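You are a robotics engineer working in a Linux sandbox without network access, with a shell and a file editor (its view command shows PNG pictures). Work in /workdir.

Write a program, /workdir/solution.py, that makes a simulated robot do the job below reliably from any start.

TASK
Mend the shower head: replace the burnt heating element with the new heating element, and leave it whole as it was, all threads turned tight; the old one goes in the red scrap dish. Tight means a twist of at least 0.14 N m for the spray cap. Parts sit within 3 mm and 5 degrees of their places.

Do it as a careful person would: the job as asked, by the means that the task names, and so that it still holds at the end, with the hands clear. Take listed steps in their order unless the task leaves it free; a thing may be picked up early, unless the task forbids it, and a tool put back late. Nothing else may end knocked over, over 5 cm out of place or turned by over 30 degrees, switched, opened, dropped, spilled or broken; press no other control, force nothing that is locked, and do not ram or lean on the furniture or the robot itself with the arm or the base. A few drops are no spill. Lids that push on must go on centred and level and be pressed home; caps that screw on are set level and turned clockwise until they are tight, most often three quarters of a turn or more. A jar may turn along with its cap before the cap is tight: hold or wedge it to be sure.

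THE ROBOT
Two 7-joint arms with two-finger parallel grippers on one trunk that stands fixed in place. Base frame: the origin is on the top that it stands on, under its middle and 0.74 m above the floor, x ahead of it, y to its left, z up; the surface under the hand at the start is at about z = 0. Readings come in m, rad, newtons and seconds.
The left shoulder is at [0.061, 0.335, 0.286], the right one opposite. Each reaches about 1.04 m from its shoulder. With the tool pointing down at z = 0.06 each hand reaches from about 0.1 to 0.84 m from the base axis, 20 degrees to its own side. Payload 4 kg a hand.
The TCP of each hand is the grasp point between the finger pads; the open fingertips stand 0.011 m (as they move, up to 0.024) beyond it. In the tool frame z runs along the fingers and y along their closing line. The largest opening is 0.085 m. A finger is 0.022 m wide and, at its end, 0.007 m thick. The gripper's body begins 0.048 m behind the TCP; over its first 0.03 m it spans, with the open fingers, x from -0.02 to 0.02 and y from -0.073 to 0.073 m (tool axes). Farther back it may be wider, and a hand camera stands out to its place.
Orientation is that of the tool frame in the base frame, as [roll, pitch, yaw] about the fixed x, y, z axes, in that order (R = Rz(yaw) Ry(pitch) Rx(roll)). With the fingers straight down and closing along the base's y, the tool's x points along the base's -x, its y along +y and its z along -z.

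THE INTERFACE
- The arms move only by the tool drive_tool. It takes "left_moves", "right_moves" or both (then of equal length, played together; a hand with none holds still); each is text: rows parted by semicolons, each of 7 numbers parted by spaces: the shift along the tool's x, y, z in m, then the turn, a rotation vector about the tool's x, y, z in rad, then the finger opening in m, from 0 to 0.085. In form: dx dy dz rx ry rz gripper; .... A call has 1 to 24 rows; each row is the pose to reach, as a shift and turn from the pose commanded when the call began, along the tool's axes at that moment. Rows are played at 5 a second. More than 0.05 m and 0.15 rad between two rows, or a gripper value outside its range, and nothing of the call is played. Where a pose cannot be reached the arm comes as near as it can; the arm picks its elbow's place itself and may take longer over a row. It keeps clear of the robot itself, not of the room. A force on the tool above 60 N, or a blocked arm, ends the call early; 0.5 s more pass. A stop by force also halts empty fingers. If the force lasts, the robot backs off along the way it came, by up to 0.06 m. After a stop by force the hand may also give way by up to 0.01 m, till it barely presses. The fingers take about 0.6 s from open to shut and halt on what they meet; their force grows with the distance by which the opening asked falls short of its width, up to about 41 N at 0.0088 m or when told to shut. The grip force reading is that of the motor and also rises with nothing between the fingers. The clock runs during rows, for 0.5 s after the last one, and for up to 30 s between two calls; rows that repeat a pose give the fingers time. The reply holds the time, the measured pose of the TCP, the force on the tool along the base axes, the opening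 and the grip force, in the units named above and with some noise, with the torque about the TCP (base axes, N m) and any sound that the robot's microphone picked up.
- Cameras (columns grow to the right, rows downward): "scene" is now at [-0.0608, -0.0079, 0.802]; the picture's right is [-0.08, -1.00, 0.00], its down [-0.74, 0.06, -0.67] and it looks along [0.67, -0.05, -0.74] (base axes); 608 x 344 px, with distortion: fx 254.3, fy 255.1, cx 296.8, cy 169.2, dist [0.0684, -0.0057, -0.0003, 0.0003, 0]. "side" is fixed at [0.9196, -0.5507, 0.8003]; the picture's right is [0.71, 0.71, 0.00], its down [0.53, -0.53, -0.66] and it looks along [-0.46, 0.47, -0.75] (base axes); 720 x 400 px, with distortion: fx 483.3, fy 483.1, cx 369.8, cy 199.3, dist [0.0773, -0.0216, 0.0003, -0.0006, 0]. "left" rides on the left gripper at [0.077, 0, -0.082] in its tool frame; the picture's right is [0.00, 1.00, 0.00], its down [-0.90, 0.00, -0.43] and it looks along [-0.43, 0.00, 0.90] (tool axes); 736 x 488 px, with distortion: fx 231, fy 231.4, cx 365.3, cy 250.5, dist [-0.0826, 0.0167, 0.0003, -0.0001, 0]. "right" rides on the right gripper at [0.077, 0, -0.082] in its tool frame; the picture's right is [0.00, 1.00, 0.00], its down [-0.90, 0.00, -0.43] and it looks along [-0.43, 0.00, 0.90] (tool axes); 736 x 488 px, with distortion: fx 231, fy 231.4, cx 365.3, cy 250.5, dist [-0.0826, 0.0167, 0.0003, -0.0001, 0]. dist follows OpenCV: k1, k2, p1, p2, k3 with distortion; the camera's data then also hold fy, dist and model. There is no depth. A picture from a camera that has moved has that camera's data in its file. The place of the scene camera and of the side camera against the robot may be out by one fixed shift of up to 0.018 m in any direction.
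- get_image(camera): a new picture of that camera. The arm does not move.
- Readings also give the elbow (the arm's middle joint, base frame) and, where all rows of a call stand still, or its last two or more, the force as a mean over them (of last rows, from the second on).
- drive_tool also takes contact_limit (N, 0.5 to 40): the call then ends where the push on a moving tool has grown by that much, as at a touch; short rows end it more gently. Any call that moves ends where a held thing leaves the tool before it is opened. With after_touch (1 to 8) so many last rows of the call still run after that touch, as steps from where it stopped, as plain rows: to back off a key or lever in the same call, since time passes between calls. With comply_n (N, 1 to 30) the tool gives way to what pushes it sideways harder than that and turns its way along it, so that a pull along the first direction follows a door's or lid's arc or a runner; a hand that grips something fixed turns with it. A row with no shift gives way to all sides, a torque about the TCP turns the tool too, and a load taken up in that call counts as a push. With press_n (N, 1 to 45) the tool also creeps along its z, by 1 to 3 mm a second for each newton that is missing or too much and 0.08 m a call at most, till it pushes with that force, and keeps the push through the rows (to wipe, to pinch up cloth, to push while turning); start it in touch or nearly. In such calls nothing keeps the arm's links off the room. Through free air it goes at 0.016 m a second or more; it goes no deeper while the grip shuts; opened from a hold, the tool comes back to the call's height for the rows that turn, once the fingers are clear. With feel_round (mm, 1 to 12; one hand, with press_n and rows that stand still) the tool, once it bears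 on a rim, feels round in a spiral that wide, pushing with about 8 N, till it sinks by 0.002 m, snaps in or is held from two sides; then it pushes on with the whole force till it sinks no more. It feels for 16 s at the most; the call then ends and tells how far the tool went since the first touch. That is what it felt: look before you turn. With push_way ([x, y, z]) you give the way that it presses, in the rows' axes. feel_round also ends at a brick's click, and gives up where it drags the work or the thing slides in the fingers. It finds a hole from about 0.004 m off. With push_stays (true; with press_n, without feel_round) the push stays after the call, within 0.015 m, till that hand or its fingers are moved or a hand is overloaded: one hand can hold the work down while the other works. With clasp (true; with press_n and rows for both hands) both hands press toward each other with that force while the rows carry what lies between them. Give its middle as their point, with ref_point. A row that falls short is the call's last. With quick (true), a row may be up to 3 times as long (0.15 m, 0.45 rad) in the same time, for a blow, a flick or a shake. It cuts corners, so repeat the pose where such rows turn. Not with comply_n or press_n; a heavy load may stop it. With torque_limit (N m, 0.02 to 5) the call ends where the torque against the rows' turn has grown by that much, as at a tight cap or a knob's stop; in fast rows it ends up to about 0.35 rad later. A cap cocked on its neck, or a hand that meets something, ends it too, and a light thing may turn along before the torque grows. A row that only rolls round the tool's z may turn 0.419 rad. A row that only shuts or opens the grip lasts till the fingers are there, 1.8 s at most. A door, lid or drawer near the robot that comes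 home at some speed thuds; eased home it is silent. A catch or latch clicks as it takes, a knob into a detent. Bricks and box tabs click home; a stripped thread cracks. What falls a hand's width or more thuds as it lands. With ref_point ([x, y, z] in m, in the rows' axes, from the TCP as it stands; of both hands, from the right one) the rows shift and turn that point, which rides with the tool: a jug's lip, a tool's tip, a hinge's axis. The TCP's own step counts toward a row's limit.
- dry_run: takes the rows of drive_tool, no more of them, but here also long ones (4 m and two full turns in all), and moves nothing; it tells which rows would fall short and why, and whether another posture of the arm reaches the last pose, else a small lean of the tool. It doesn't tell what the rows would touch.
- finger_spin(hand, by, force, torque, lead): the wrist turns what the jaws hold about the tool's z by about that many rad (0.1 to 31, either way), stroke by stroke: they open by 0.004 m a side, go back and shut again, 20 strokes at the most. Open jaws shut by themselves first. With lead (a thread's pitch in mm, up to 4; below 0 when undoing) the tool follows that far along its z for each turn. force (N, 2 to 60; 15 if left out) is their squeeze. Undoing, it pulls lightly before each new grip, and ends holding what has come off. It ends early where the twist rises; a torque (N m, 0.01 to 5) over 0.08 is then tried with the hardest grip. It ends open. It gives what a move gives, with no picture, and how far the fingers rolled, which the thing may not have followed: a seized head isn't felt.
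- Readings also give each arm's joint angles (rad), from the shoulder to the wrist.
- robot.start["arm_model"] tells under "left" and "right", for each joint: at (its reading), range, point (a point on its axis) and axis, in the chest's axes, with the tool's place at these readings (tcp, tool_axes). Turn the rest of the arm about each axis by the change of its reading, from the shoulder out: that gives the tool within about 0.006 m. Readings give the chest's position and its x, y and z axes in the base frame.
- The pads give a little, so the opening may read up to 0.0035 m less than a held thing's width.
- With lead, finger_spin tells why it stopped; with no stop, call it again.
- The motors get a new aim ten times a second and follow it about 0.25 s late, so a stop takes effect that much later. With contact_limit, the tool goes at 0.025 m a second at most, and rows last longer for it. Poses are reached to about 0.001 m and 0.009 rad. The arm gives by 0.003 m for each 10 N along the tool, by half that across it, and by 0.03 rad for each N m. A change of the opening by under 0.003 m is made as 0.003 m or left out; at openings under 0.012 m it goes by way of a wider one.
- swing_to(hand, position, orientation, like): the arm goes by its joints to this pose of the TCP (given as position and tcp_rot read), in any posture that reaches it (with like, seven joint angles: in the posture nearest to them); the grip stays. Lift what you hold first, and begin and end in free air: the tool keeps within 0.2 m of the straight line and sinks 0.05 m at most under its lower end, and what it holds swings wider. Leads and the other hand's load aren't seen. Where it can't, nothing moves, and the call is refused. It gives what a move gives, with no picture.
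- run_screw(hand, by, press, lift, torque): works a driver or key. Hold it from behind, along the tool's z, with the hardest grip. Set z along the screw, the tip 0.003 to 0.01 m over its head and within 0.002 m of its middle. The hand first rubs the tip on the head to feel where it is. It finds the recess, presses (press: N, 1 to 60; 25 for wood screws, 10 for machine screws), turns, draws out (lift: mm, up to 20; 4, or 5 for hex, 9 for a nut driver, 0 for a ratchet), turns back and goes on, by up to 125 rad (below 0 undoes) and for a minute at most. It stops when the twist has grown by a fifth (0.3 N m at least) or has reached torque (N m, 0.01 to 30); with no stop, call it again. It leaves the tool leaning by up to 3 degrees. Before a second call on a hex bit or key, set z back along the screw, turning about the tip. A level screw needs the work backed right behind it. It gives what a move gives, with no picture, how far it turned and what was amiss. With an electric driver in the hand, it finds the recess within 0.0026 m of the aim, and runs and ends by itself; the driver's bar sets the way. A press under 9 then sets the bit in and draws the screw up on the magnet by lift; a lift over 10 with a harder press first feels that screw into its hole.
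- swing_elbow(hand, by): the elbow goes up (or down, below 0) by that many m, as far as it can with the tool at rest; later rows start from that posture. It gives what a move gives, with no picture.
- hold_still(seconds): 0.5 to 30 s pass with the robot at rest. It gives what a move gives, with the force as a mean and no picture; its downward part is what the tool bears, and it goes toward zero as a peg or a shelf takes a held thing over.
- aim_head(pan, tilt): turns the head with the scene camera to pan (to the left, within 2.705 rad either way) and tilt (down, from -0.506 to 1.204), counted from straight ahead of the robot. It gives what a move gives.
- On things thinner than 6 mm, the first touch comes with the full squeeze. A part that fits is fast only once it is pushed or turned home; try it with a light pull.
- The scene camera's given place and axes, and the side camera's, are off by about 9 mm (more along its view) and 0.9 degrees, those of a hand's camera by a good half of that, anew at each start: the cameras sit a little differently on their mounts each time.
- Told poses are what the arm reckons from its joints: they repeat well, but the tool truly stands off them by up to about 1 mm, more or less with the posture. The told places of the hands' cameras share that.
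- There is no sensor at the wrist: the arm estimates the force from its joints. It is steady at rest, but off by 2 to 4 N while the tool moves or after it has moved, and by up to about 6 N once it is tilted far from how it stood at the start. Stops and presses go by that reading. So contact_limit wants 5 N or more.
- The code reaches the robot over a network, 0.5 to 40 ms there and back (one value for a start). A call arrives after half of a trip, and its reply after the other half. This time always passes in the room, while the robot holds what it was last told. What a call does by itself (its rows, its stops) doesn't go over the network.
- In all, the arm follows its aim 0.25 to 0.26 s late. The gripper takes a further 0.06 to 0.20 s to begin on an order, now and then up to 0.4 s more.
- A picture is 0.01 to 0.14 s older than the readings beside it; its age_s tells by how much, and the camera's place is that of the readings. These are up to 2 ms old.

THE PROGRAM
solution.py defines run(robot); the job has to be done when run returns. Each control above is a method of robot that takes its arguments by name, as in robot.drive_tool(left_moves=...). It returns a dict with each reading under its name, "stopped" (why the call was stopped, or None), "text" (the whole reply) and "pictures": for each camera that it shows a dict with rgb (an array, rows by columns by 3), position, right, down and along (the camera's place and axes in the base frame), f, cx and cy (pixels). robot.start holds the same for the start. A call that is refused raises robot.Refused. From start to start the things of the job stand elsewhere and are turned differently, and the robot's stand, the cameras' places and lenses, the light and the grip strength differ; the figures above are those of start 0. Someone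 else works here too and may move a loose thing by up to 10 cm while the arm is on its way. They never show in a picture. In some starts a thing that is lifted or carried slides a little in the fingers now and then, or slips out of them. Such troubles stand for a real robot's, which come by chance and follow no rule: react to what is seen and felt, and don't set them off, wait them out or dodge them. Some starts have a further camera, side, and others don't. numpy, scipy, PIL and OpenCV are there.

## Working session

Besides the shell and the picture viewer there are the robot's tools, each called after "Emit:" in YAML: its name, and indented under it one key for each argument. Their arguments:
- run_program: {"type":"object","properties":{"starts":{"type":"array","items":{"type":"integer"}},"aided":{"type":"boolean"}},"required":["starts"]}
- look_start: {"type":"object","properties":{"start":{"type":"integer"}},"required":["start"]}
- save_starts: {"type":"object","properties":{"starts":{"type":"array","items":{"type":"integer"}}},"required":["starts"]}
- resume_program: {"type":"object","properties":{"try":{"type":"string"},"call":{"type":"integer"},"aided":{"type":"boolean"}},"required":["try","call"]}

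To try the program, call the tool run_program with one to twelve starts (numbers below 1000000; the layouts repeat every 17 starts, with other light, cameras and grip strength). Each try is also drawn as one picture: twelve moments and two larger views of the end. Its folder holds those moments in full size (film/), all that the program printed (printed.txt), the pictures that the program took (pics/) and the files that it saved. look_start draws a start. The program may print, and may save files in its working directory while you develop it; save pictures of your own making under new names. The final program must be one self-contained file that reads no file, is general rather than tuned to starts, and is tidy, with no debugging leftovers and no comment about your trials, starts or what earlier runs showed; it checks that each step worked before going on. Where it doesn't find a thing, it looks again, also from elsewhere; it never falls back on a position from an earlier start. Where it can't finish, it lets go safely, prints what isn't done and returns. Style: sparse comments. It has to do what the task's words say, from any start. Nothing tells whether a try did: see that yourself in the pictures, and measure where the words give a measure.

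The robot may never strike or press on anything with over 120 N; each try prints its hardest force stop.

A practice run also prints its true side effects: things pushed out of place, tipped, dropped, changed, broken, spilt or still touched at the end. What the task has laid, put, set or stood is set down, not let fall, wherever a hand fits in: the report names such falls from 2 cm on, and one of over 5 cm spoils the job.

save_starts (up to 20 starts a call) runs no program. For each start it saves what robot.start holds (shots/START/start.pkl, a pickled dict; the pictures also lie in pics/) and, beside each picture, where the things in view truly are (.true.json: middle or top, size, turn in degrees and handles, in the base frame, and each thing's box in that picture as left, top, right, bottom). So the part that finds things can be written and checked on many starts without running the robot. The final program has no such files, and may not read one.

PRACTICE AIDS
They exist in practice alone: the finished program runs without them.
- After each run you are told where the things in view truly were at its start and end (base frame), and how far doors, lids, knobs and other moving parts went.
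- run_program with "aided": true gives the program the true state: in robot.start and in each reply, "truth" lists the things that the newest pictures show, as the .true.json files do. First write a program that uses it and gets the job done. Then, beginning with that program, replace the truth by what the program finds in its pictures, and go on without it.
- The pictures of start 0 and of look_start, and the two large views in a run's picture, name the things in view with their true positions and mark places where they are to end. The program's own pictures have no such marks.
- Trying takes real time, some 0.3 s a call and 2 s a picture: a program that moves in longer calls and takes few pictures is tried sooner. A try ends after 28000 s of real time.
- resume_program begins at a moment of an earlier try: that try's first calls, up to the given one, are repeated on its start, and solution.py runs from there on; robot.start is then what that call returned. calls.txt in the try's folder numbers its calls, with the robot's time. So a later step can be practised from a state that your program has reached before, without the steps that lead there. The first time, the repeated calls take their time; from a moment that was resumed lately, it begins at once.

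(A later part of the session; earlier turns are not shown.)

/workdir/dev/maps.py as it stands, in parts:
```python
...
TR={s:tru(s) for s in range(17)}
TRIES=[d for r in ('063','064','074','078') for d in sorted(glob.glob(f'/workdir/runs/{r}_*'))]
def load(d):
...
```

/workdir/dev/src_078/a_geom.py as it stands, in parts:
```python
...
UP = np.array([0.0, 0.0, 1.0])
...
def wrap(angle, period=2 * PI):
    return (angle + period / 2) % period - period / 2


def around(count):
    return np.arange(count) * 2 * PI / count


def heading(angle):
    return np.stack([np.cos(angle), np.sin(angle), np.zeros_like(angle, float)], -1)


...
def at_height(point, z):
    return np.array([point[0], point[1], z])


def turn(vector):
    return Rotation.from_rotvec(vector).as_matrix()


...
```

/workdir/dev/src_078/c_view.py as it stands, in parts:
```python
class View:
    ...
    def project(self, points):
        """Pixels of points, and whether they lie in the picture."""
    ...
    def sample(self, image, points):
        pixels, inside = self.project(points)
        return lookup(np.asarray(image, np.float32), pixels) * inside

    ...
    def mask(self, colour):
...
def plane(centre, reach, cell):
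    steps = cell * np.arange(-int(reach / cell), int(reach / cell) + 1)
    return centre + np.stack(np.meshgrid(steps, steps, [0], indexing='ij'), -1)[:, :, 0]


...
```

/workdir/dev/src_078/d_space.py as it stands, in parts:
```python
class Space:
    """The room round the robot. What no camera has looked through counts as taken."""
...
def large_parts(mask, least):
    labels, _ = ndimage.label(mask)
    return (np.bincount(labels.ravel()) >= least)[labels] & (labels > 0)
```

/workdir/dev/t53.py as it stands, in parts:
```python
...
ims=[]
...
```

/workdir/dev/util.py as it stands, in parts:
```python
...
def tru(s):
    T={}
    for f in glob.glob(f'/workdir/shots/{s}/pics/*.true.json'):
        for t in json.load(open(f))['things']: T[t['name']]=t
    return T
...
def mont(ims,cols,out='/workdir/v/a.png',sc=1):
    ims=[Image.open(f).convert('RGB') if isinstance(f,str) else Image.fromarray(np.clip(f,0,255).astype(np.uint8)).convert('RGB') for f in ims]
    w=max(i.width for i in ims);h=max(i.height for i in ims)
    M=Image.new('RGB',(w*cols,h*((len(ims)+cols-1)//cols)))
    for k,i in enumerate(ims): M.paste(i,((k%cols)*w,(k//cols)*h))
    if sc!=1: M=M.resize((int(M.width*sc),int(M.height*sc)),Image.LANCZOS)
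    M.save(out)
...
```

```bash
cd /workdir/dev; cat src/e_arm.py; cat src/b_chain.py
```

```text
def sounds(reply):
    return ''.join(line for line in reply['text'].splitlines() if line.startswith('heard'))


class Rig:
    """The robot with its latest readings."""

    def __init__(self, robot):
        self.robot, self.reading, self.heard = robot, dict(robot.start), ''
        self.space = Space()
        head = np.array(robot.start['pictures']['scene']['position'])
        self.mast = np.linspace(0.05 * UP, head, 16), np.r_[0.07, 0.06, [0.04] * 13, 0.1]
        self.arms = [Arm(self, side) for side in ('left', 'right')]
        self.arms[0].partner, self.arms[1].partner = self.arms[::-1]

    def call(self, control, **arguments):
        try:
            reply = getattr(self.robot, control)(**arguments)
        except self.robot.Refused as refusal:
            raise Refusal(f'{control} was refused ({refusal})') from None
        self.reading.update(reply)
        self.heard += sounds(reply)
        return reply

    def look(self, camera):
        spheres, solids, mount = [self.mast] if camera != 'scene' else [], [], np.zeros(6)
        for arm in self.arms:
            (centres,), radii = arm.spheres()
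            if arm.side == camera:
                centres, radii, mount = centres[:ELBOW], radii[:ELBOW], arm.mount
                solids = [solid.moved(arm.position, arm.rotation) for solid in gripper_solids(arm.width)]
            spheres.append((centres, radii))
        picture = self.call('get_image', camera=camera)['pictures'][camera]
        view = View(picture, [np.concatenate(values) for values in zip(*spheres)])
        return view.mount(mount).hide(solids, 1 if mount.any() else 12)


def shortest_path(cost, free):
    """From node 0 to node 1, testing only the edges of promising paths."""
    tested = set()
    for _ in range(900):
        onward = dijkstra(cost, indices=1, return_predecessors=True)[1]
        if onward[0] < 0:
            break
        path = [0]
        while path[-1] != 1:
            path.append(onward[path[-1]])
        blocked = False
        for a, b in set(zip(path, path[1:])) - tested:
            tested.add((a, b))
            if not free(a, b):
                cost[a, b] = cost[b, a] = np.inf
                blocked = True
        if not blocked:
            return path
    return None


def grow_trees(ends, samples, advance):
    """Grows a tree from each end till they meet. `advance` goes as far as it can toward a posture."""
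    trees = [[(end,)] for end in ends]
    for count, sample in enumerate(samples):
        for tree in trees[::(-1) ** count]:
            branch = tree[norm((np.array([b[-1] for b in tree]) - sample) * [6, 6, 4, 5, 2, 3, 1], axis=1).argmin()]
            aim, sample = sample, advance(branch[-1], sample)
            tree.append((*branch, sample))
        if sample is aim:
            return np.array(trees[0][-1][1:] + trees[1][-1][1:-1])
    return np.zeros((0, 7))


class Arm:
    SWIVELS = (0.0, -0.45, 0.45, -0.9, 0.9)
    MARGIN = 0.018

    def __init__(self, rig, side):
        self.rig, self.side, self.chain = rig, side, Chain(rig.robot.start, side)
        self.partner = self.held = self.last = None
        self.opening, self.narrowest = 0.085, 0.0
        self.load = np.zeros((0, 4))
        self.ledge = np.zeros((0, 3))
        self.mount = np.zeros(6)
        self.passed, self.shunned = [], []  # postures of earlier ways, and those that did not work
        self.random = np.random.default_rng(0)

    def read(self, name):
        return np.array(self.rig.reading[f'{self.side}_{name}'], float)

    position = property(lambda self: self.read('position'))
    rotation = property(lambda self: Rotation.from_euler('xyz', self.read('tcp_rot')).as_matrix())
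    yaw = property(lambda self: azimuth(self.rotation[:, 0]))
    joints = property(lambda self: self.read('joint angles'))
    width = property(lambda self: float(self.read('grip_width')))
    emptied = property(lambda self: self.held and self.width < self.narrowest)

    def reach(self, point):
        return norm((point - self.chain.shoulder)[..., :2], axis=-1)

    def look(self):
        view = self.rig.look(self.side).learn_table(plane(at_height(self.position, 0), 0.2, 0.02))
        if self.held:
            self.held.track(view, self)
            view.hide(self.held.placed())
        return view

    def order(self, control, **arguments):
        reply = self.rig.call(control, **arguments)
        if self.held:
            self.held.carried(self)
        if self.emptied:
            raise Trouble(f'the {self.held.name} slipped out')
        return reply

    def drive(self, rows, **options):
        text = '; '.join(' '.join(f'{v:.5f}' for v in [*row, self.opening]) for row in rows)
        return self.order('drive_tool', **{f'{self.side}_moves': text}, **options)

    def move(self, position, rotation=None, step=0.03, spin=0.14, **options):
        """Goes straight to a pose; tells whether it was stopped on the way."""
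        rotation = self.rotation if rotation is None else rotation
        for _ in range(4):
            way = np.r_[(position - self.position) @ self.rotation, turn_vector(self.rotation.T @ rotation)]
            count = int(max(norm(way[:3]) / step, norm(way[3:]) / spin)) + 1
            reply = self.drive([way * (k + 1) / count for k in range(min(count, 24))], **options)
            if reply['stopped'] or count <= 24:
                break
        return bool(reply['stopped'])

    def settle(self, pose, tip=np.zeros(3)):
        """Goes straight to a pose and trims it till the point `tip` of the tool is in place."""
        self.move(pose.position, pose.rotation, step=0.02)
        for _ in range(4):
            miss = pose.position - self.position + (pose.rotation - self.rotation) @ tip
            if norm(miss * [1, 1, 0.5]) < 0.0003:
                return
            self.move(self.position + 0.75 * miss)
        if norm(miss) > 0.003:
            raise Trouble(f'the {self.side} hand does not reach its place')

    def touch_down(self, pose, beyond, limit=6):
        """Sinks gently to a little under a pose; tells whether it met something."""
        return self.move(pose.position - beyond * UP, pose.rotation, step=0.002, contact_limit=limit)

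    def bear_down(self, force):
        """Changes the downward push by steps, against the arm's sideways give; tells whether it holds."""
        place, first = self.position, self.read('force')[2]
        for push in np.linspace(first, force, int(abs(force - first) / 7) + 2)[1:].clip(3):
            back = at_height(place - self.position + 0.00015 * self.read('force'), 0) @ self.rotation
            reply = self.drive([[*back, 0, 0, 0]] * 4, press_n=push, push_way=(-UP @ self.rotation).tolist())
            if reply['stopped'] or 'snap' in sounds(reply) or norm(self.position - place) > 0.008:
                return False
        return True

    def unload(self):
        if self.read('force')[2] > 7:
            self.bear_down(3)

    def withdraw(self):
        self.unload()
        if not self.held:
            self.grip(min(self.width + 0.018, 0.085) if self.opening == 0 else self.opening)
        if self.position[2] < 0.16:
            self.move(self.position + 0.02 * UP, step=0.005)
            self.move(self.position - 0.05 * self.rotation[:, 2], step=0.012)

    def grip(self, opening):
        self.opening = opening
        self.drive(np.zeros((2, 6)))
        return self.width

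    def posture(self, pose):
        return self.chain.inverse(pose.position[None], pose.rotation[None], np.array([pose.swivel or 0.0]))[0]

    def spheres(self, joints=None, opening=None):
        joints = self.joints if joints is None else joints
        on_tool = np.r_[hand_spheres(self.width if opening is None else opening), self.load]
        return self.chain.spheres(np.atleast_2d(joints), on_tool)

    def clearance(self, joints, opening=None, touch=(), beside=None):
        """Least gap for each posture. Fingers and load may meet the things in `touch`."""
        centres, radii = self.spheres(joints, opening)
        tips = len(radii) - 4 - len(self.load)

        def apart(group, others, bulk):
            gaps = (cdist(centres[:, group].reshape(-1, 3), others) - bulk).min(1, initial=1)
            return gaps.reshape(len(centres), -1) - radii[group]

        (others,), bulk = self.partner.spheres() if beside is None else beside
        own = norm(centres[:, HAND:, None] - centres[:, None, :ELBOW], axis=3) - radii[:ELBOW]
        gaps = [self.rig.space.distance(centres[:, ELBOW:tips], [t for t in touch if t.askew]) - radii[ELBOW:tips],
                self.rig.space.distance(centres[:, tips:], touch, table=not touch) - radii[tips:],
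                apart(slice(UPPER_ARM, None), others[HAND:], bulk[HAND:]) * (2.5 if touch else 1),
                apart(slice(UPPER_ARM, None), others[:HAND], bulk[:HAND]),
                apart(slice(UPPER_ARM, None), *self.rig.mast),
                own.min(2) - radii[HAND:]]
        if len(self.ledge):
            # The upper arm may come about as near to a ledge as it does when it turns upright.
            upright = norm((self.ledge - self.chain.shoulder)[:, :2], axis=1).min() - 0.081
            gaps.append(0.04 + 6 * (apart(slice(SHOULDER, ELBOW), self.ledge, 0) - min(upright, 0.025)))
        return np.hstack(gaps).min(1)

    def note_ledge(self, views):
        """A dark top that shows beside the shoulder is taken to be at the worst height."""
        grid = plane(self.chain.shoulder + 0.04 * UP, 0.3, 0.005)
        seen = np.array([view.sees(grid) for view in views])
        dark = np.array([view.sample(cv2.blur(view.mask('black') * 1.0, (5, 5)), grid) > 0.5 for view in views])
        top = seen.any(0) & (dark | ~seen).all(0) & (self.rig.space.distance(grid) < 0.02)
        top = large_parts(ndimage.binary_opening(top, np.ones((3, 3))), 500)
        self.ledge = grid[top & ~ndimage.binary_erosion(top)]

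    def rank(self, poses, shifts=((0,),), **surroundings):
        """Those poses that the arm can take when raised by each of the shifts, the easiest first."""
        poses = [Pose(pose.position, pose.rotation, pose.cost + 0.3 * abs(swivel), swivel)
                 for pose, swivel in product(poses, self.SWIVELS) if pose.swivel in (None, swivel)]
        for shift in shifts:
            if not poses:
                break
            columns = zip(*[(pose.position, pose.rotation, pose.cost, pose.swivel) for pose in poses])
            batch = Pose(*map(np.array, columns)).raised(*shift)
            joints = self.chain.inverse(batch.position, batch.rotation, batch.swivel)
            slack, gaps = self.chain.slack(joints), np.zeros(len(poses))
            if (slack > 0.04).any():
                gaps[slack > 0.04] = self.clearance(joints[slack > 0.04], **surroundings)
            strain = 2 * (0.3 - slack).clip(0) + 1200 * (0.04 - gaps).clip(0) ** 2
            strain += 0.03 * abs(joints - self.joints).max(1)
            strain += sum((1 - norm((joints - posture)[:, :4], axis=1) / 1.2).clip(0) for posture in self.shunned)
            for pose, cost in zip(poses, strain):
                pose.cost += cost / len(shifts)
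            poses = [pose for pose, gap in zip(poses, gaps) if gap > 0.003]
        return sorted(poses, key=lambda pose: pose.cost)

    def choose(self, *options, **surroundings):
        ranked = self.rank(*options, **surroundings)
        if not ranked:
            raise Trouble(f'the {self.side} hand has no room to get there')
        return ranked[0]

    def stopovers(self, ends, wild=False, count=700):
        """Random free postures round the way between two others."""
        uniform, normal = self.random.uniform, self.random.normal
        share = uniform(-0.5, 1.5, (count, 1)).clip(0, 1)
        between = ends[0] + share * (ends[1] - ends[0])
        if not len(self.load):
            between[::3, 0] = uniform(*np.sort(ends[:, 0]), count)[::3]
        position, rotation, _, _ = self.chain.forward(between)
        shift = uniform([-0.3, -0.3, 0], [0.3, 0.3, 0.4], (count, 3)) * uniform(0, 1, (count, 3))
        spread = uniform(0.1, 1, (count, 1))
        twist = turn(spread ** 2 * normal(0, [0.6 * wild, 0.6 * wild, 1], (count, 3)))
        swivel = between[:, 2] * self.chain.signs[2] + normal(0, 0.3 * wild, count)
        stops = self.chain.inverse(position + spread * shift, twist @ rotation, swivel)
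        stops = stops[self.chain.slack(stops) > 0.06]
        return stops[self.clearance(stops) > 0.6 * self.MARGIN][:150] if len(stops) else stops

    def route(self, goal):
        """Postures between here and the goal that straight joint moves join without collision."""
        ends = np.array([self.joints, self.posture(goal)])
        gaps, known = self.clearance(ends), [] if self.held else self.passed[-30:]

        def advance(a, b):
            line = np.linspace(a, b, int(norm((a - b) * [6, 6, 4, 5, 2, 3, 1]) / 0.11) + 2)
            need = np.minimum((gaps - 0.003 + 2 * margin * cdist(line, ends)).min(1), margin)
            for k in range(1, len(line), 24):
                tight = self.clearance(line[k:k + 24]) < need[k:k + 24]
                if tight.any():
                    return line[max(k + tight.argmax() - 3, 0)]
            return b

        for margin, tries in zip(self.MARGIN * np.array([1, 1, 1, 0.6]), (0, 0, 3, 12)):
            samples = [stop for _ in range(tries) for stop in self.stopovers(ends, wild=not len(self.load))]
            branches = grow_trees(ends, samples, advance)
            nodes = np.vstack([ends, *known, branches, self.stopovers(ends)[:20 if tries else None]])
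            tcp = self.chain.forward(nodes)[0]
            lengths = cdist(tcp, tcp) + 0.06 * cdist(nodes, nodes) + 0.03
            path = shortest_path(lengths, lambda a, b: (advance(nodes[a], nodes[b]) == nodes[b]).all())
            if path:
                self.passed += [nodes[k] for k in path[1:-1] if k >= 2 + len(known)]
                return np.concatenate([self.chain.pieces(nodes[a], nodes[b]) for a, b in zip(path, path[1:])])
        self.shunned.append(ends[1])
        raise Trouble(f'the {self.side} arm finds no free way')

    def swing(self, joints, pose=None, splits=3):
        aim = pose or Pose(*(values[0] for values in self.chain.forward(joints[None])[:2]))
        try:
            reply = self.order('swing_to', hand=self.side, position=aim.position.tolist(), like=joints.tolist(),
                               orientation=Rotation.from_matrix(aim.rotation).as_euler('xyz').tolist())
        except Refusal:
            if not splits:
                raise
            self.swing((self.joints + joints) / 2, None, splits - 1)
            return self.swing(joints, pose, splits - 1)
        if reply['stopped']:
            raise Trouble(f'the {self.side} arm was stopped on its way')

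    def go(self, pose):
        *stops, last = self.route(pose)
        for joints in stops:
            self.swing(joints)
        if abs(last - self.joints).max() < 0.2:
            self.move(pose.position, pose.rotation)
        else:
            self.swing(last, pose)

    def twist_room(self, postures, sense, **surroundings):
        """How far the tool can turn about the vertical from each posture, counter-clockwise for sense 1."""
        path = self.chain.rolled(np.array(postures), 0.1 * sense, 56)
        slack, gaps = np.reshape([self.chain.slack(path), self.clearance(path, **surroundings)], (2, -1, len(postures)))
        fine = (slack >= np.minimum(0.08, slack[0] - 0.01)) & (gaps >= np.minimum(0.008, gaps[0] - 0.002))
        return 0.1 * fine[1:].cumprod(0).sum(0)

    def twist(self, angle, pitch=0.0, step=0.3, **options):
        """Turns counter-clockwise and rises along a thread. Any push is built up first."""
        shares = np.linspace(0, 1, int(abs(angle) / step) + 2)[1:]
        shares = np.r_[np.zeros(4 if 'press_n' in options else 0), shares]
        return self.drive(np.outer(shares, [0, 0, -angle * pitch / (2 * PI), 0, 0, -angle]), **options)

    def rest_pose(self, angle=None):
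        """High up with the upper arm upright, by default turned to the arm's own side."""
        angle = 1.2 * np.sign(self.chain.shoulder[1]) if angle is None else angle
        return Pose(at_height(self.chain.shoulder, 0.6) + 0.33 * heading(angle), downward(angle, 0.3, angle + PI))

    def rest(self):
        if self.rest_pose().gap(self) > 0.01:
            self.go(self.rest_pose())

    def rise(self):
        """Up and in from the start pose, before anything is known about the room."""
        out = at_height(self.position - self.chain.shoulder, 0)
        self.move(at_height(self.position, max(self.position[2], 0.38)), step=0.045)
        self.move(at_height(self.chain.shoulder + out * min(1, 0.44 / norm(out)), 0.53),
                  turn(0.3 * heading(azimuth(out) - PI / 2)) @ self.rotation, step=0.045)


class Chain:
    """Kinematics of one arm, for many postures at once."""

    def __init__(self, start, side):
        model = start['arm_model'][side]
        chest, origin = np.array(start['chest axes']), np.array(start['chest position'])
        self.at, self.limits = np.array(model['at']), np.array(model['range'])
        self.points = model['point'] @ chest + origin
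        self.axes = model['axis'] @ chest
        self.tcp = model['tcp'] @ chest + origin
        self.tool = turn(turn_vector((model['tool_axes'] @ chest).T))
        tcp, self.straight, points, axes = (v[0] for v in self.forward(np.zeros((1, 7))))
        self.shoulder = at_height(points[0], points[1, 2])
        self.signs = np.sign(axes.sum(1))
        self.lengths = np.diff([*points[1::2, 2], tcp[2]])
        self.offsets = np.diff(points[[0, 2, 5], 1])

    def forward(self, joints):
        rotation, shift = np.tile(np.eye(3), (len(joints), 1, 1)), 0
        points, axes = [], []
        for point, axis, angle in zip(self.points, self.axes, (joints - self.at).T):
            points.append(rotation @ point + shift)
            axes.append(rotation @ axis)
            rotation = rotation @ turn(np.outer(angle, axis))
            shift = points[-1] - rotation @ point
        return rotation @ self.tcp + shift, rotation @ self.tool, np.stack(points, 1), np.stack(axes, 1)

    def inverse(self, position, rotation, swivel):
        """Elbow-up postures with the upper arm rolled by `swivel`; NaN where there is none."""
        (upper, fore, hand), (side, back) = self.lengths, self.offsets
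        wrist = position - hand * rotation[:, :, 2] - self.shoulder
        cos, sin = np.cos(swivel), np.sin(swivel)
        rest = (wrist ** 2).sum(1) - upper ** 2 - fore ** 2 - side ** 2 - back ** 2 - 2 * side * back * cos
        bend = rest / (2 * fore * np.hypot(upper, side * sin))
        elbow = np.arccos(bend.clip(-1, 1)) + np.arctan2(side * sin, upper)
        out = fore * np.sin(elbow)
        across = side + out * sin + back * cos
        ahead = np.sqrt(((wrist[:, :2] ** 2).sum(1) - across ** 2).clip(0))
        pitch = np.arctan2(ahead, wrist[:, 2]) - np.arctan2(out * cos - back * sin, upper + fore * np.cos(elbow))
        first = np.column_stack([azimuth(wrist) - np.arctan2(across, ahead), pitch, swivel])
        forearm = Rotation.from_euler('ZYZ', first).as_matrix() @ turn(np.outer(elbow, [0, 1, 0]))
        m = forearm.transpose(0, 2, 1) @ rotation @ self.straight.T
        last = [azimuth(m[:, :, 2]), np.arccos(m[:, 2, 2].clip(-1, 1)), np.arctan2(m[:, 2, 1], -m[:, 2, 0])]
        joints = wrap(np.column_stack([first, elbow, *last]) * self.signs)
        joints[(abs(bend) > 1) | (ahead == 0)] = np.nan
        return joints

    def rolled(self, joints, step, count):
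        """The postures that the drive passes while it turns the tool about the vertical."""
        path = [joints]
        for _ in range(count):
            tcp, _, points, axes = self.forward(path[-1])
            jacobian = np.dstack([np.cross(axes, tcp[:, None] - points), axes])
            path.append(path[-1] + np.linalg.pinv(jacobian)[:, 5] * step)
        return np.concatenate(path)

    def pieces(self, a, b):
        """Cuts a joint move into nearly straight pieces, as the robot takes another way where one bows far."""
        tcp = self.forward(np.linspace(a, b, 9))[0]
        bow = norm(tcp - np.linspace(tcp[0], tcp[-1], 9), axis=1).max()
        return np.linspace(a, b, int(np.sqrt(bow / 0.025)) + 2)[1:]

    def slack(self, joints):
        """Angle to the nearest joint limit, stretched elbow or straight wrist."""
        free = np.minimum(joints - self.limits[:, 0], self.limits[:, 1] - joints).min(1)
        return np.nan_to_num(np.min([free, 1.4 - joints[:, 1], joints[:, 3] - 0.3, joints[:, 5] - 0.2], 0), nan=-1)

    def spheres(self, joints, on_tool):
        """Centres and radii of spheres that cover the arm, from its post to the tool."""
        tcp, rotation, points, axes = self.forward(joints)
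        shoulder, elbow, wrist = points[:, 1], points[:, 3], points[:, 5]
        post = [at_height(self.shoulder, z) for z in (0.03, 0.08, 0.13, 0.18, 0.23)]
        links = [(np.broadcast_to(centre, tcp.shape), 0.05) for centre in post]
        bulge = 0.028 * np.sign(self.offsets[0]) * axes[:, 1]
        links += [(shoulder - 0.6 * bulge, 0.05)]
        links += [(shoulder + k * (elbow - shoulder) + bulge, 0.048) for k in np.linspace(0, 0.24, 5)]
        links += [(shoulder + k * (elbow - shoulder), 0.055) for k in np.linspace(0.34, 0.87, 5)]
        links += [(elbow + k * axes[:, 3], 0.052) for k in (-0.026, 0.026)]
        links += [(elbow + k * (wrist - elbow), 0.05) for k in (0.2, 0.4, 0.6, 0.8)]
        links += [(wrist + k * axes[:, 5], 0.043) for k in (-0.02, 0.02)]
        hand = tcp[:, None] + on_tool[:, :3] @ rotation.transpose(0, 2, 1)
        centres = np.concatenate([np.stack([c for c, _ in links], 1), hand], 1)
        return centres, np.r_[[r for _, r in links], on_tool[:, 3]]


SHOULDER, UPPER_ARM, ELBOW, HAND = 6, 11, 16, 24  # where these groups of spheres begin


def fingertip(opening):
    return np.interp(opening, [0, 0.044, 0.07, 0.085], [0.0245, 0.022, 0.017, 0.011])


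def hand_spheres(opening):
    """Spheres in the tool frame; the last four are the fingers."""
    spheres = [(0, 0, z, 0.044) for z in (-0.26, -0.22, -0.18, -0.14, -0.1)]
    spheres += [(0.085, y, -0.097, 0.022) for y in (-0.04, -0.013, 0.013, 0.04)] + [(0.05, 0, -0.135, 0.03)]
    half, tip = opening / 2, fingertip(opening)
    jaw = [(0.03 + 0.56 * half, -0.06, 0.024), (0.016 + half, tip - 0.052, 0.02),
           (0.003 + half, tip - 0.028, 0.012), (0.002 + half, tip - 0.009, 0.011)]
    return np.array(spheres + [(0, side * y, z, r) for y, z, r in jaw for side in (-1, 1)])


def gripper_solids(opening):
    """What a hand's camera sees of its own gripper, in the tool frame."""
    half, tip = opening / 2, fingertip(opening)
    sections = [box((-x, x), ys, [z]) for x, ys, z in (
        (0.011, (half, half + 0.007), tip),
        (0.0135, (half, half + 0.013), tip - 0.014),
        (0.0135, (half, half + 0.016), tip - 0.036),
        (0.019, (half + 0.002, half + 0.028), tip - 0.046),
        (0.02, (0, 0.04 + 0.5 * half), -0.075))]
    pieces = [np.r_[a, b] * [1, side, 1] for a, b in zip(sections, sections[1:]) for side in (-1, 1)]
    return [Solid(points) for points in pieces + [box((-0.02, 0.025), (-0.03, 0.03), (-0.058, -0.08))]]
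```

```bash
cd /workdir/dev; cat util.py; cat > m4.py <<'E'
from maps import *
import sys
for d in TRIES:
    if d.split('start')[1]==sys.argv[1]:
        s,V,places,P=load(d); ims=[]
        for v in V:
            im=v.rgb.copy()
            if P is not None:
                px,ins=v.project(P[[0,28,-29,-1]])
                for p in px[ins]: cv2.circle(im,(int(p[0]),int(p[1])),3,(0,255,0),-1)
            im=cv2.resize(im,(490,325)); cv2.putText(im,v.name,(2,14),0,0.5,(255,255,0)); ims.append(im)
        mont(ims[1::2][:2]+ims[4:],4)
E
python m4.py 212; python - <<'E'
from util import *
for s in range(17):
    T=tru(s); L=T.get('shower leaflet'); c=T['spray cap']
    print(s,L and (L['centre'],L['size'],L['yaw']),c.get('centre',c.get('top')), [n for n in T if n not in('shower leaflet','spray cap')] if s==0 else '')
E
```

```text
import json,glob,pickle,numpy as np,cv2
from PIL import Image
np.set_printoptions(precision=4,suppress=True,linewidth=200)
def tru(s):
    T={}
    for f in glob.glob(f'/workdir/shots/{s}/pics/*.true.json'):
        for t in json.load(open(f))['things']: T[t['name']]=t
    return T
def start(s): return pickle.load(open(f'/workdir/shots/{s}/start.pkl','rb'))
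def mont(ims,cols,out='/workdir/v/a.png',sc=1):
    ims=[Image.open(f).convert('RGB') if isinstance(f,str) else Image.fromarray(np.clip(f,0,255).astype(np.uint8)).convert('RGB') for f in ims]
    w=max(i.width for i in ims);h=max(i.height for i in ims)
    M=Image.new('RGB',(w*cols,h*((len(ims)+cols-1)//cols)))
    for k,i in enumerate(ims): M.paste(i,((k%cols)*w,(k//cols)*h))
    if sc!=1: M=M.resize((int(M.width*sc),int(M.height*sc)),Image.LANCZOS)
    M.save(out)
def shots(run,pat='shot_*'):
    d=glob.glob(f'/workdir/runs/{run:03d}_*')[0]
    return [pickle.load(open(f,'rb')) for f in sorted(glob.glob(f'{d}/{pat}.pkl'))]
def P(o): return list(o['pictures'].values())[0]
def log(run,s):
    return pickle.load(open(f'/workdir/runs/{run:03d}_start{s}/log.pkl','rb'))
def src(pat='*'):
    return ''.join(open(f).read() for f in sorted(glob.glob(f'/workdir/dev/src/{pat}_*.py')))
0 ([0.665, 0.151, 0.133], [0.42, 0.193, 0.265], -11.0) [0.633, -0.14, 0.084] ['shower body', 'new heating element', 'shower scrap', 'red scrap dish']
1 None [0.243, 0.111, 0.084] 
2 ([0.308, 0.275, 0.133], [0.42, 0.193, 0.265], 32.0) [0.596, -0.012, 0.084] 
3 ([0.319, 0.283, 0.133], [0.42, 0.193, 0.265], 39.0) [0.555, -0.032, 0.084] 
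4 ([0.672, 0.142, 0.133], [0.42, 0.193, 0.265], -8.0) [0.629, -0.266, 0.084] 
5 ([0.328, 0.284, 0.133], [0.42, 0.193, 0.265], 46.0) [0.557, 0.008, 0.084] 
6 ([0.682, 0.169, 0.133], [0.42, 0.193, 0.265], 8.0) [0.661, -0.156, 0.084] 
7 None [0.312, 0.289, 0.084] 
8 ([0.654, 0.193, 0.133], [0.42, 0.193, 0.265], 18.0) [0.634, -0.281, 0.084] 
9 ([0.661, 0.126, 0.133], [0.42, 0.193, 0.265], -10.0) [0.685, -0.21, 0.084] 
10 ([0.356, 0.159, 0.133], [0.42, 0.193, 0.265], 16.0) [0.338, -0.278, 0.084] 
11 ([0.669, 0.138, 0.133], [0.42, 0.193, 0.265], -17.0) [0.656, -0.162, 0.084] 
12 ([0.695, 0.164, 0.133], [0.42, 0.193, 0.265], -2.0) [0.639, -0.153, 0.084] 
13 ([0.313, 0.304, 0.133], [0.42, 0.193, 0.265], 39.0) [0.52, 0.02, 0.084] 
14 ([0.3, 0.291, 0.133], [0.42, 0.193, 0.265], 40.0) [0.469, 0.063, 0.084] 
15 None [0.245, 0.303, 0.084] 
16 ([0.468, 0.157, 0.133], [0.42, 0.193, 0.265], 4.0) [0.441, -0.195, 0.084] 
```

View /workdir/v/a.png

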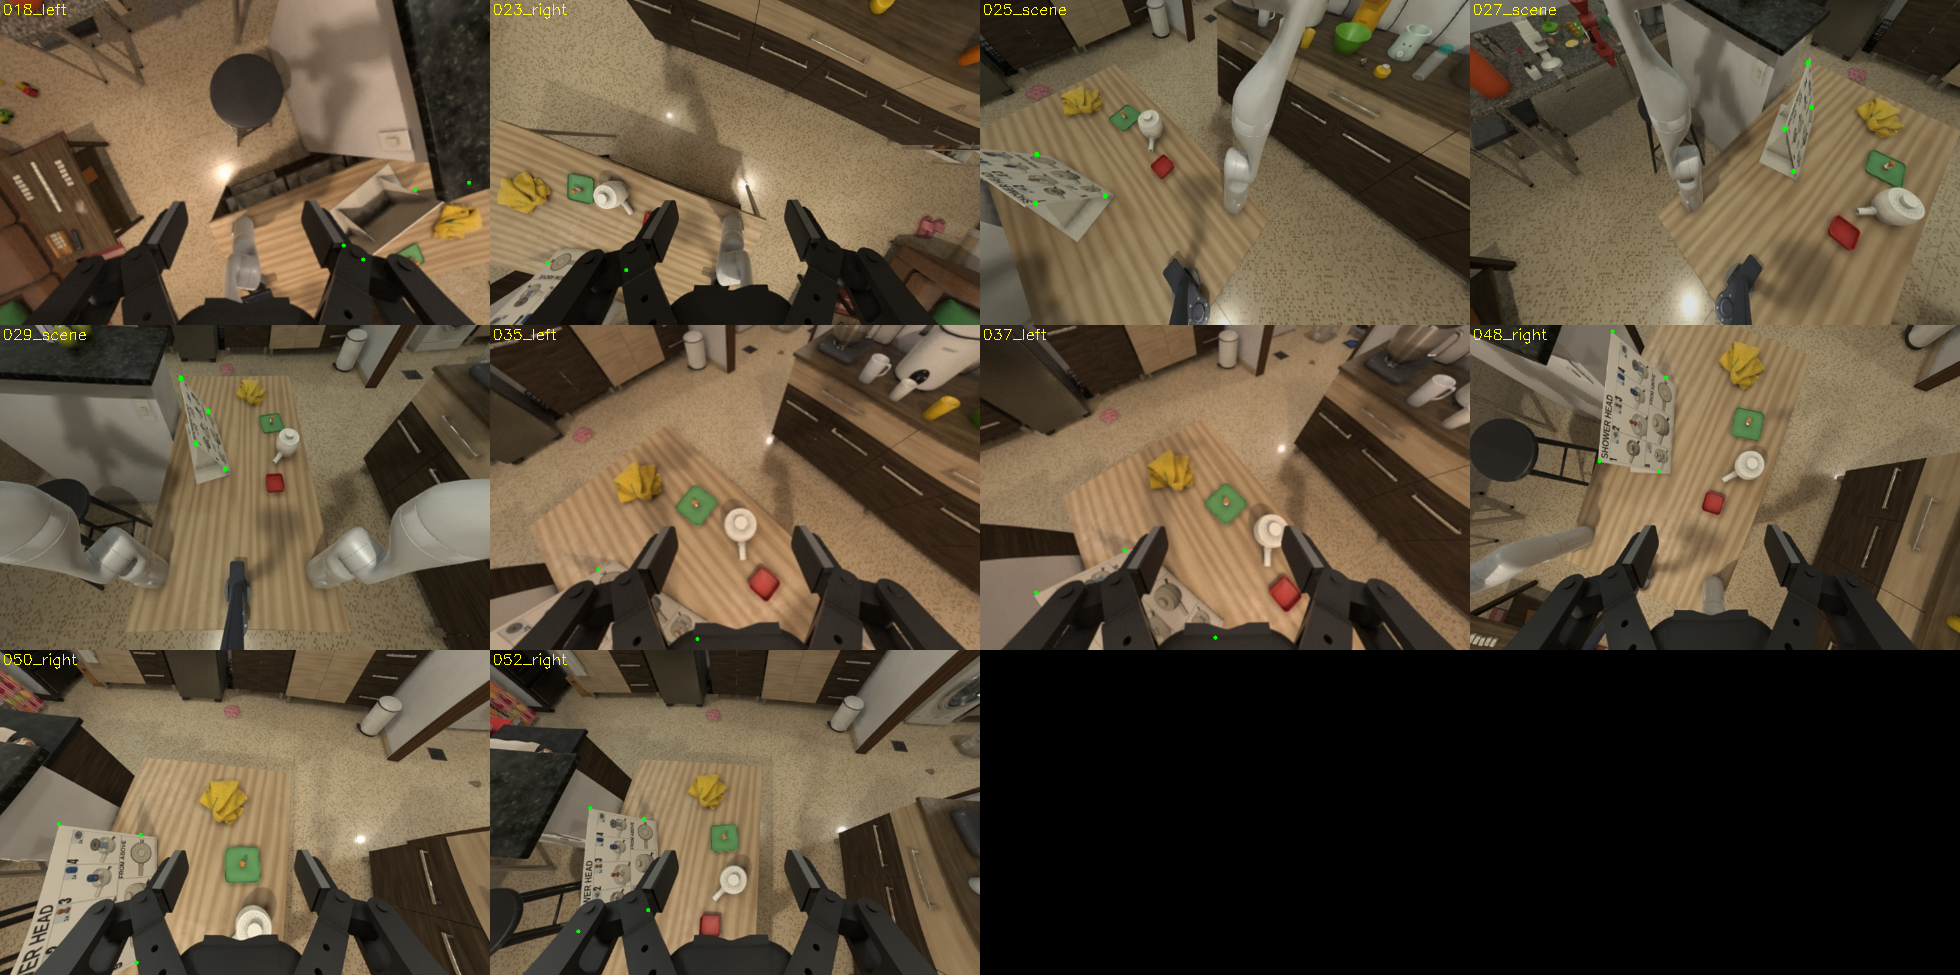

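```bash
cd /workdir/dev; nproc; cat > m5.py <<'E'
from maps import *
from multiprocessing import Pool
def backdrop_of(view,shower):
    backdrop = view.mask('backdrop').astype(np.uint8)
    outline = [at_height(shower, z) + r * heading(around(16)) for r, z in ((0.135, 0.02), (0.075, 0.11))]
    pixels, inside = view.project(np.concatenate(outline))
    if inside.any():
        cv2.fillConvexPoly(backdrop, cv2.convexHull(pixels[inside].astype(np.int32)), 1)
    return large_parts(cv2.morphologyEx(backdrop, cv2.MORPH_CLOSE, np.ones((3, 3)))*view.clear>0, 2500)
def one(d):
    s,V,places,P=load(d); sp=Space(); g=sp.grid[:,:,:24]
    votes=np.zeros(g.shape[:3],np.float32); pale=votes.copy()
    for v in V:
        b=backdrop_of(v,places[2]); votes+=v.sample(b,g); pale+=v.sample(v.mask('white')*v.clear,g)
    return s,votes,pale,places
if __name__=='__main__':
    TR2=[d for r in ('053','063','064','074','078') for d in sorted(glob.glob(f'/workdir/runs/{r}_*'))]
    with Pool(4) as p: R=p.map(one,TR2)
    pickle.dump(R,open('/tmp/votes.pkl','wb')); print(len(R))
E
time python m5.py
cat > m6.py <<'E'
from maps import *
R=pickle.load(open('/tmp/votes.pkl','rb'))
C=0.015
def fit(votes):
    off=plane(np.zeros(3),0.3,C); best=[]
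    free=np.minimum(votes,2)/2
    for yaw in around(72):
        x,y,_=np.moveaxis(off@turn(yaw*UP),-1,0); score=0
        for k in (0,4,8,12,16):
            z=k*C; front=-0.0965+0.577*z; rear=front+0.01 if k else 0.0965
            out=np.max([abs(x)-0.21,front-y,y-rear],0)
            inner=(out<0.004); ring=(out>0.012)&(out<0.045)&(y<rear)
            score=score+cv2.filter2D(free[...,k],-1,ring/ring.sum()-inner/inner.sum())/5
        i,j=np.unravel_index(score.argmax(),score.shape); best.append((score.max(),*(Space.ORIGIN[:2]+C*np.array([i,j])),np.degrees(wrap(yaw))))
    return max(best)
for s,votes,pale,places in sorted(R,key=lambda r:r[0]%17):
    L=TR[s%17].get('shower leaflet'); f=fit(votes)
    print(s%17,s,np.round(f,3),L and (round(1000*(f[1]-L['centre'][0])),round(1000*(f[2]-L['centre'][1])),round(f[3]-L['yaw'])))
E
time python m6.py
```

```text
2
50
0 187 [  0.   -0.6  -1.2 175. ] (-1265, -1351, 186)
0 204 [  0.586   0.675   0.135 -15.   ] (10, -16, -4)
0 221 [  0.66    0.66    0.135 -10.   ] (-5, -16, 1)
1 188 [  0.   -0.6  -1.2 175. ] None
1 205 [  0.401  -0.195   0.135 100.   ] None
1 222 [  0.414  -0.54    0.42  165.   ] None
2 189 [  0.   -0.6  -1.2 175. ] (-908, -1475, 143)
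2 206 [ 0.564  0.33   0.255 35.   ] (22, -20, 3)
2 223 [ 0.578  0.315  0.255 35.   ] (7, -20, 3)
2 240 [ 0.504  0.33   0.255 40.   ] (22, -20, 8)
3 207 [ 0.601  0.33   0.27  40.   ] (11, -13, 1)
3 224 [ 0.621  0.33   0.255 40.   ] (11, -28, 1)
3 241 [ 0.624  0.33   0.27  40.   ] (11, -13, 1)
3 258 [ 0.59  0.33  0.27 40.  ] (11, -13, 1)
4 208 [  0.527   0.66    0.135 -10.   ] (-12, -7, -2)
4 225 [ 0.484  0.675  0.12  -5.   ] (3, -22, 3)
4 242 [  0.604   0.675   0.135 -10.   ] (3, -7, -2)
5 209 [ 0.658  0.33   0.27  50.   ] (2, -14, 4)
5 226 [ 0.681  0.33   0.27  50.   ] (2, -14, 4)
6 210 [   0.401    0.345    0.96  -165.   ] (-337, 791, -173)
6 227 [ 0.566  0.69   0.165 10.   ] (8, -4, 2)
6 244 [ 0.425  0.69   0.15  10.   ] (8, -19, 2)
7 211 [ 0.455 -0.12   0.315 85.   ] None
7 228 [ 0.448 -0.135  0.33  85.   ] None
8 178 [  0.   -0.6  -1.2 175. ] (-1254, -1393, 157)
8 212 [   0.401    0.33     0.96  -160.   ] (-324, 767, -178)
8 229 [  0.433   0.765   0.63  -90.   ] (111, 437, -108)
9 179 [  0.   -0.6  -1.2 175. ] (-1261, -1326, 185)
9 213 [  0.406   0.735   0.63  -90.   ] (74, 504, -80)
9 230 [  0.447   0.66    0.12  -15.   ] (-1, -6, -5)
10 180 [  0.   -0.6  -1.2 175. ] (-956, -1359, 159)
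10 214 [ 0.519  0.375  0.135 20.   ] (19, -24, 4)
10 231 [ 0.525  0.405  0.135 30.   ] (49, -24, 14)
11 181 [  0.   -0.6  -1.2 175. ] (-1269, -1338, 192)
11 215 [  0.553   0.675   0.12  -20.   ] (6, -18, -3)
11 232 [  0.626   0.66    0.135 -20.   ] (-9, -3, -3)
12 182 [  0.   -0.6  -1.2 175. ] (-1295, -1364, 177)
12 216 [ 0.596  0.69   0.15  -5.   ] (-5, -14, -3)
12 233 [ 0.518  0.69   0.165 -5.   ] (-5, 1, -3)
13 183 [  0.   -0.6  -1.2 175. ] (-913, -1504, 136)
13 217 [ 0.569  0.315  0.27  40.   ] (2, -34, 1)
14 184 [  0.   -0.6  -1.2 175. ] (-900, -1491, 135)
14 218 [ 0.565  0.33   0.27  50.   ] (30, -21, 10)
15 185 [  0.   -0.6  -1.2 175. ] None
15 202 [ 0.491 -0.105  0.315 85.   ] None
15 219 [ 0.495 -0.09   0.315 85.   ] None
16 186 [  0.   -0.6  -1.2 175. ] (-1068, -1357, 171)
16 203 [0.507 0.48  0.135 5.   ] (12, -22, 1)
16 220 [0.523 0.465 0.15  5.   ] (-3, -7, 1)
16 237 [ 0.521  0.48   0.135 10.   ] (12, -22, 6)
real	0m30.883s
user	0m50.632s
sys	0m7.855s

real	0m18.114s
user	0m18.194s
sys	0m0.120s
```

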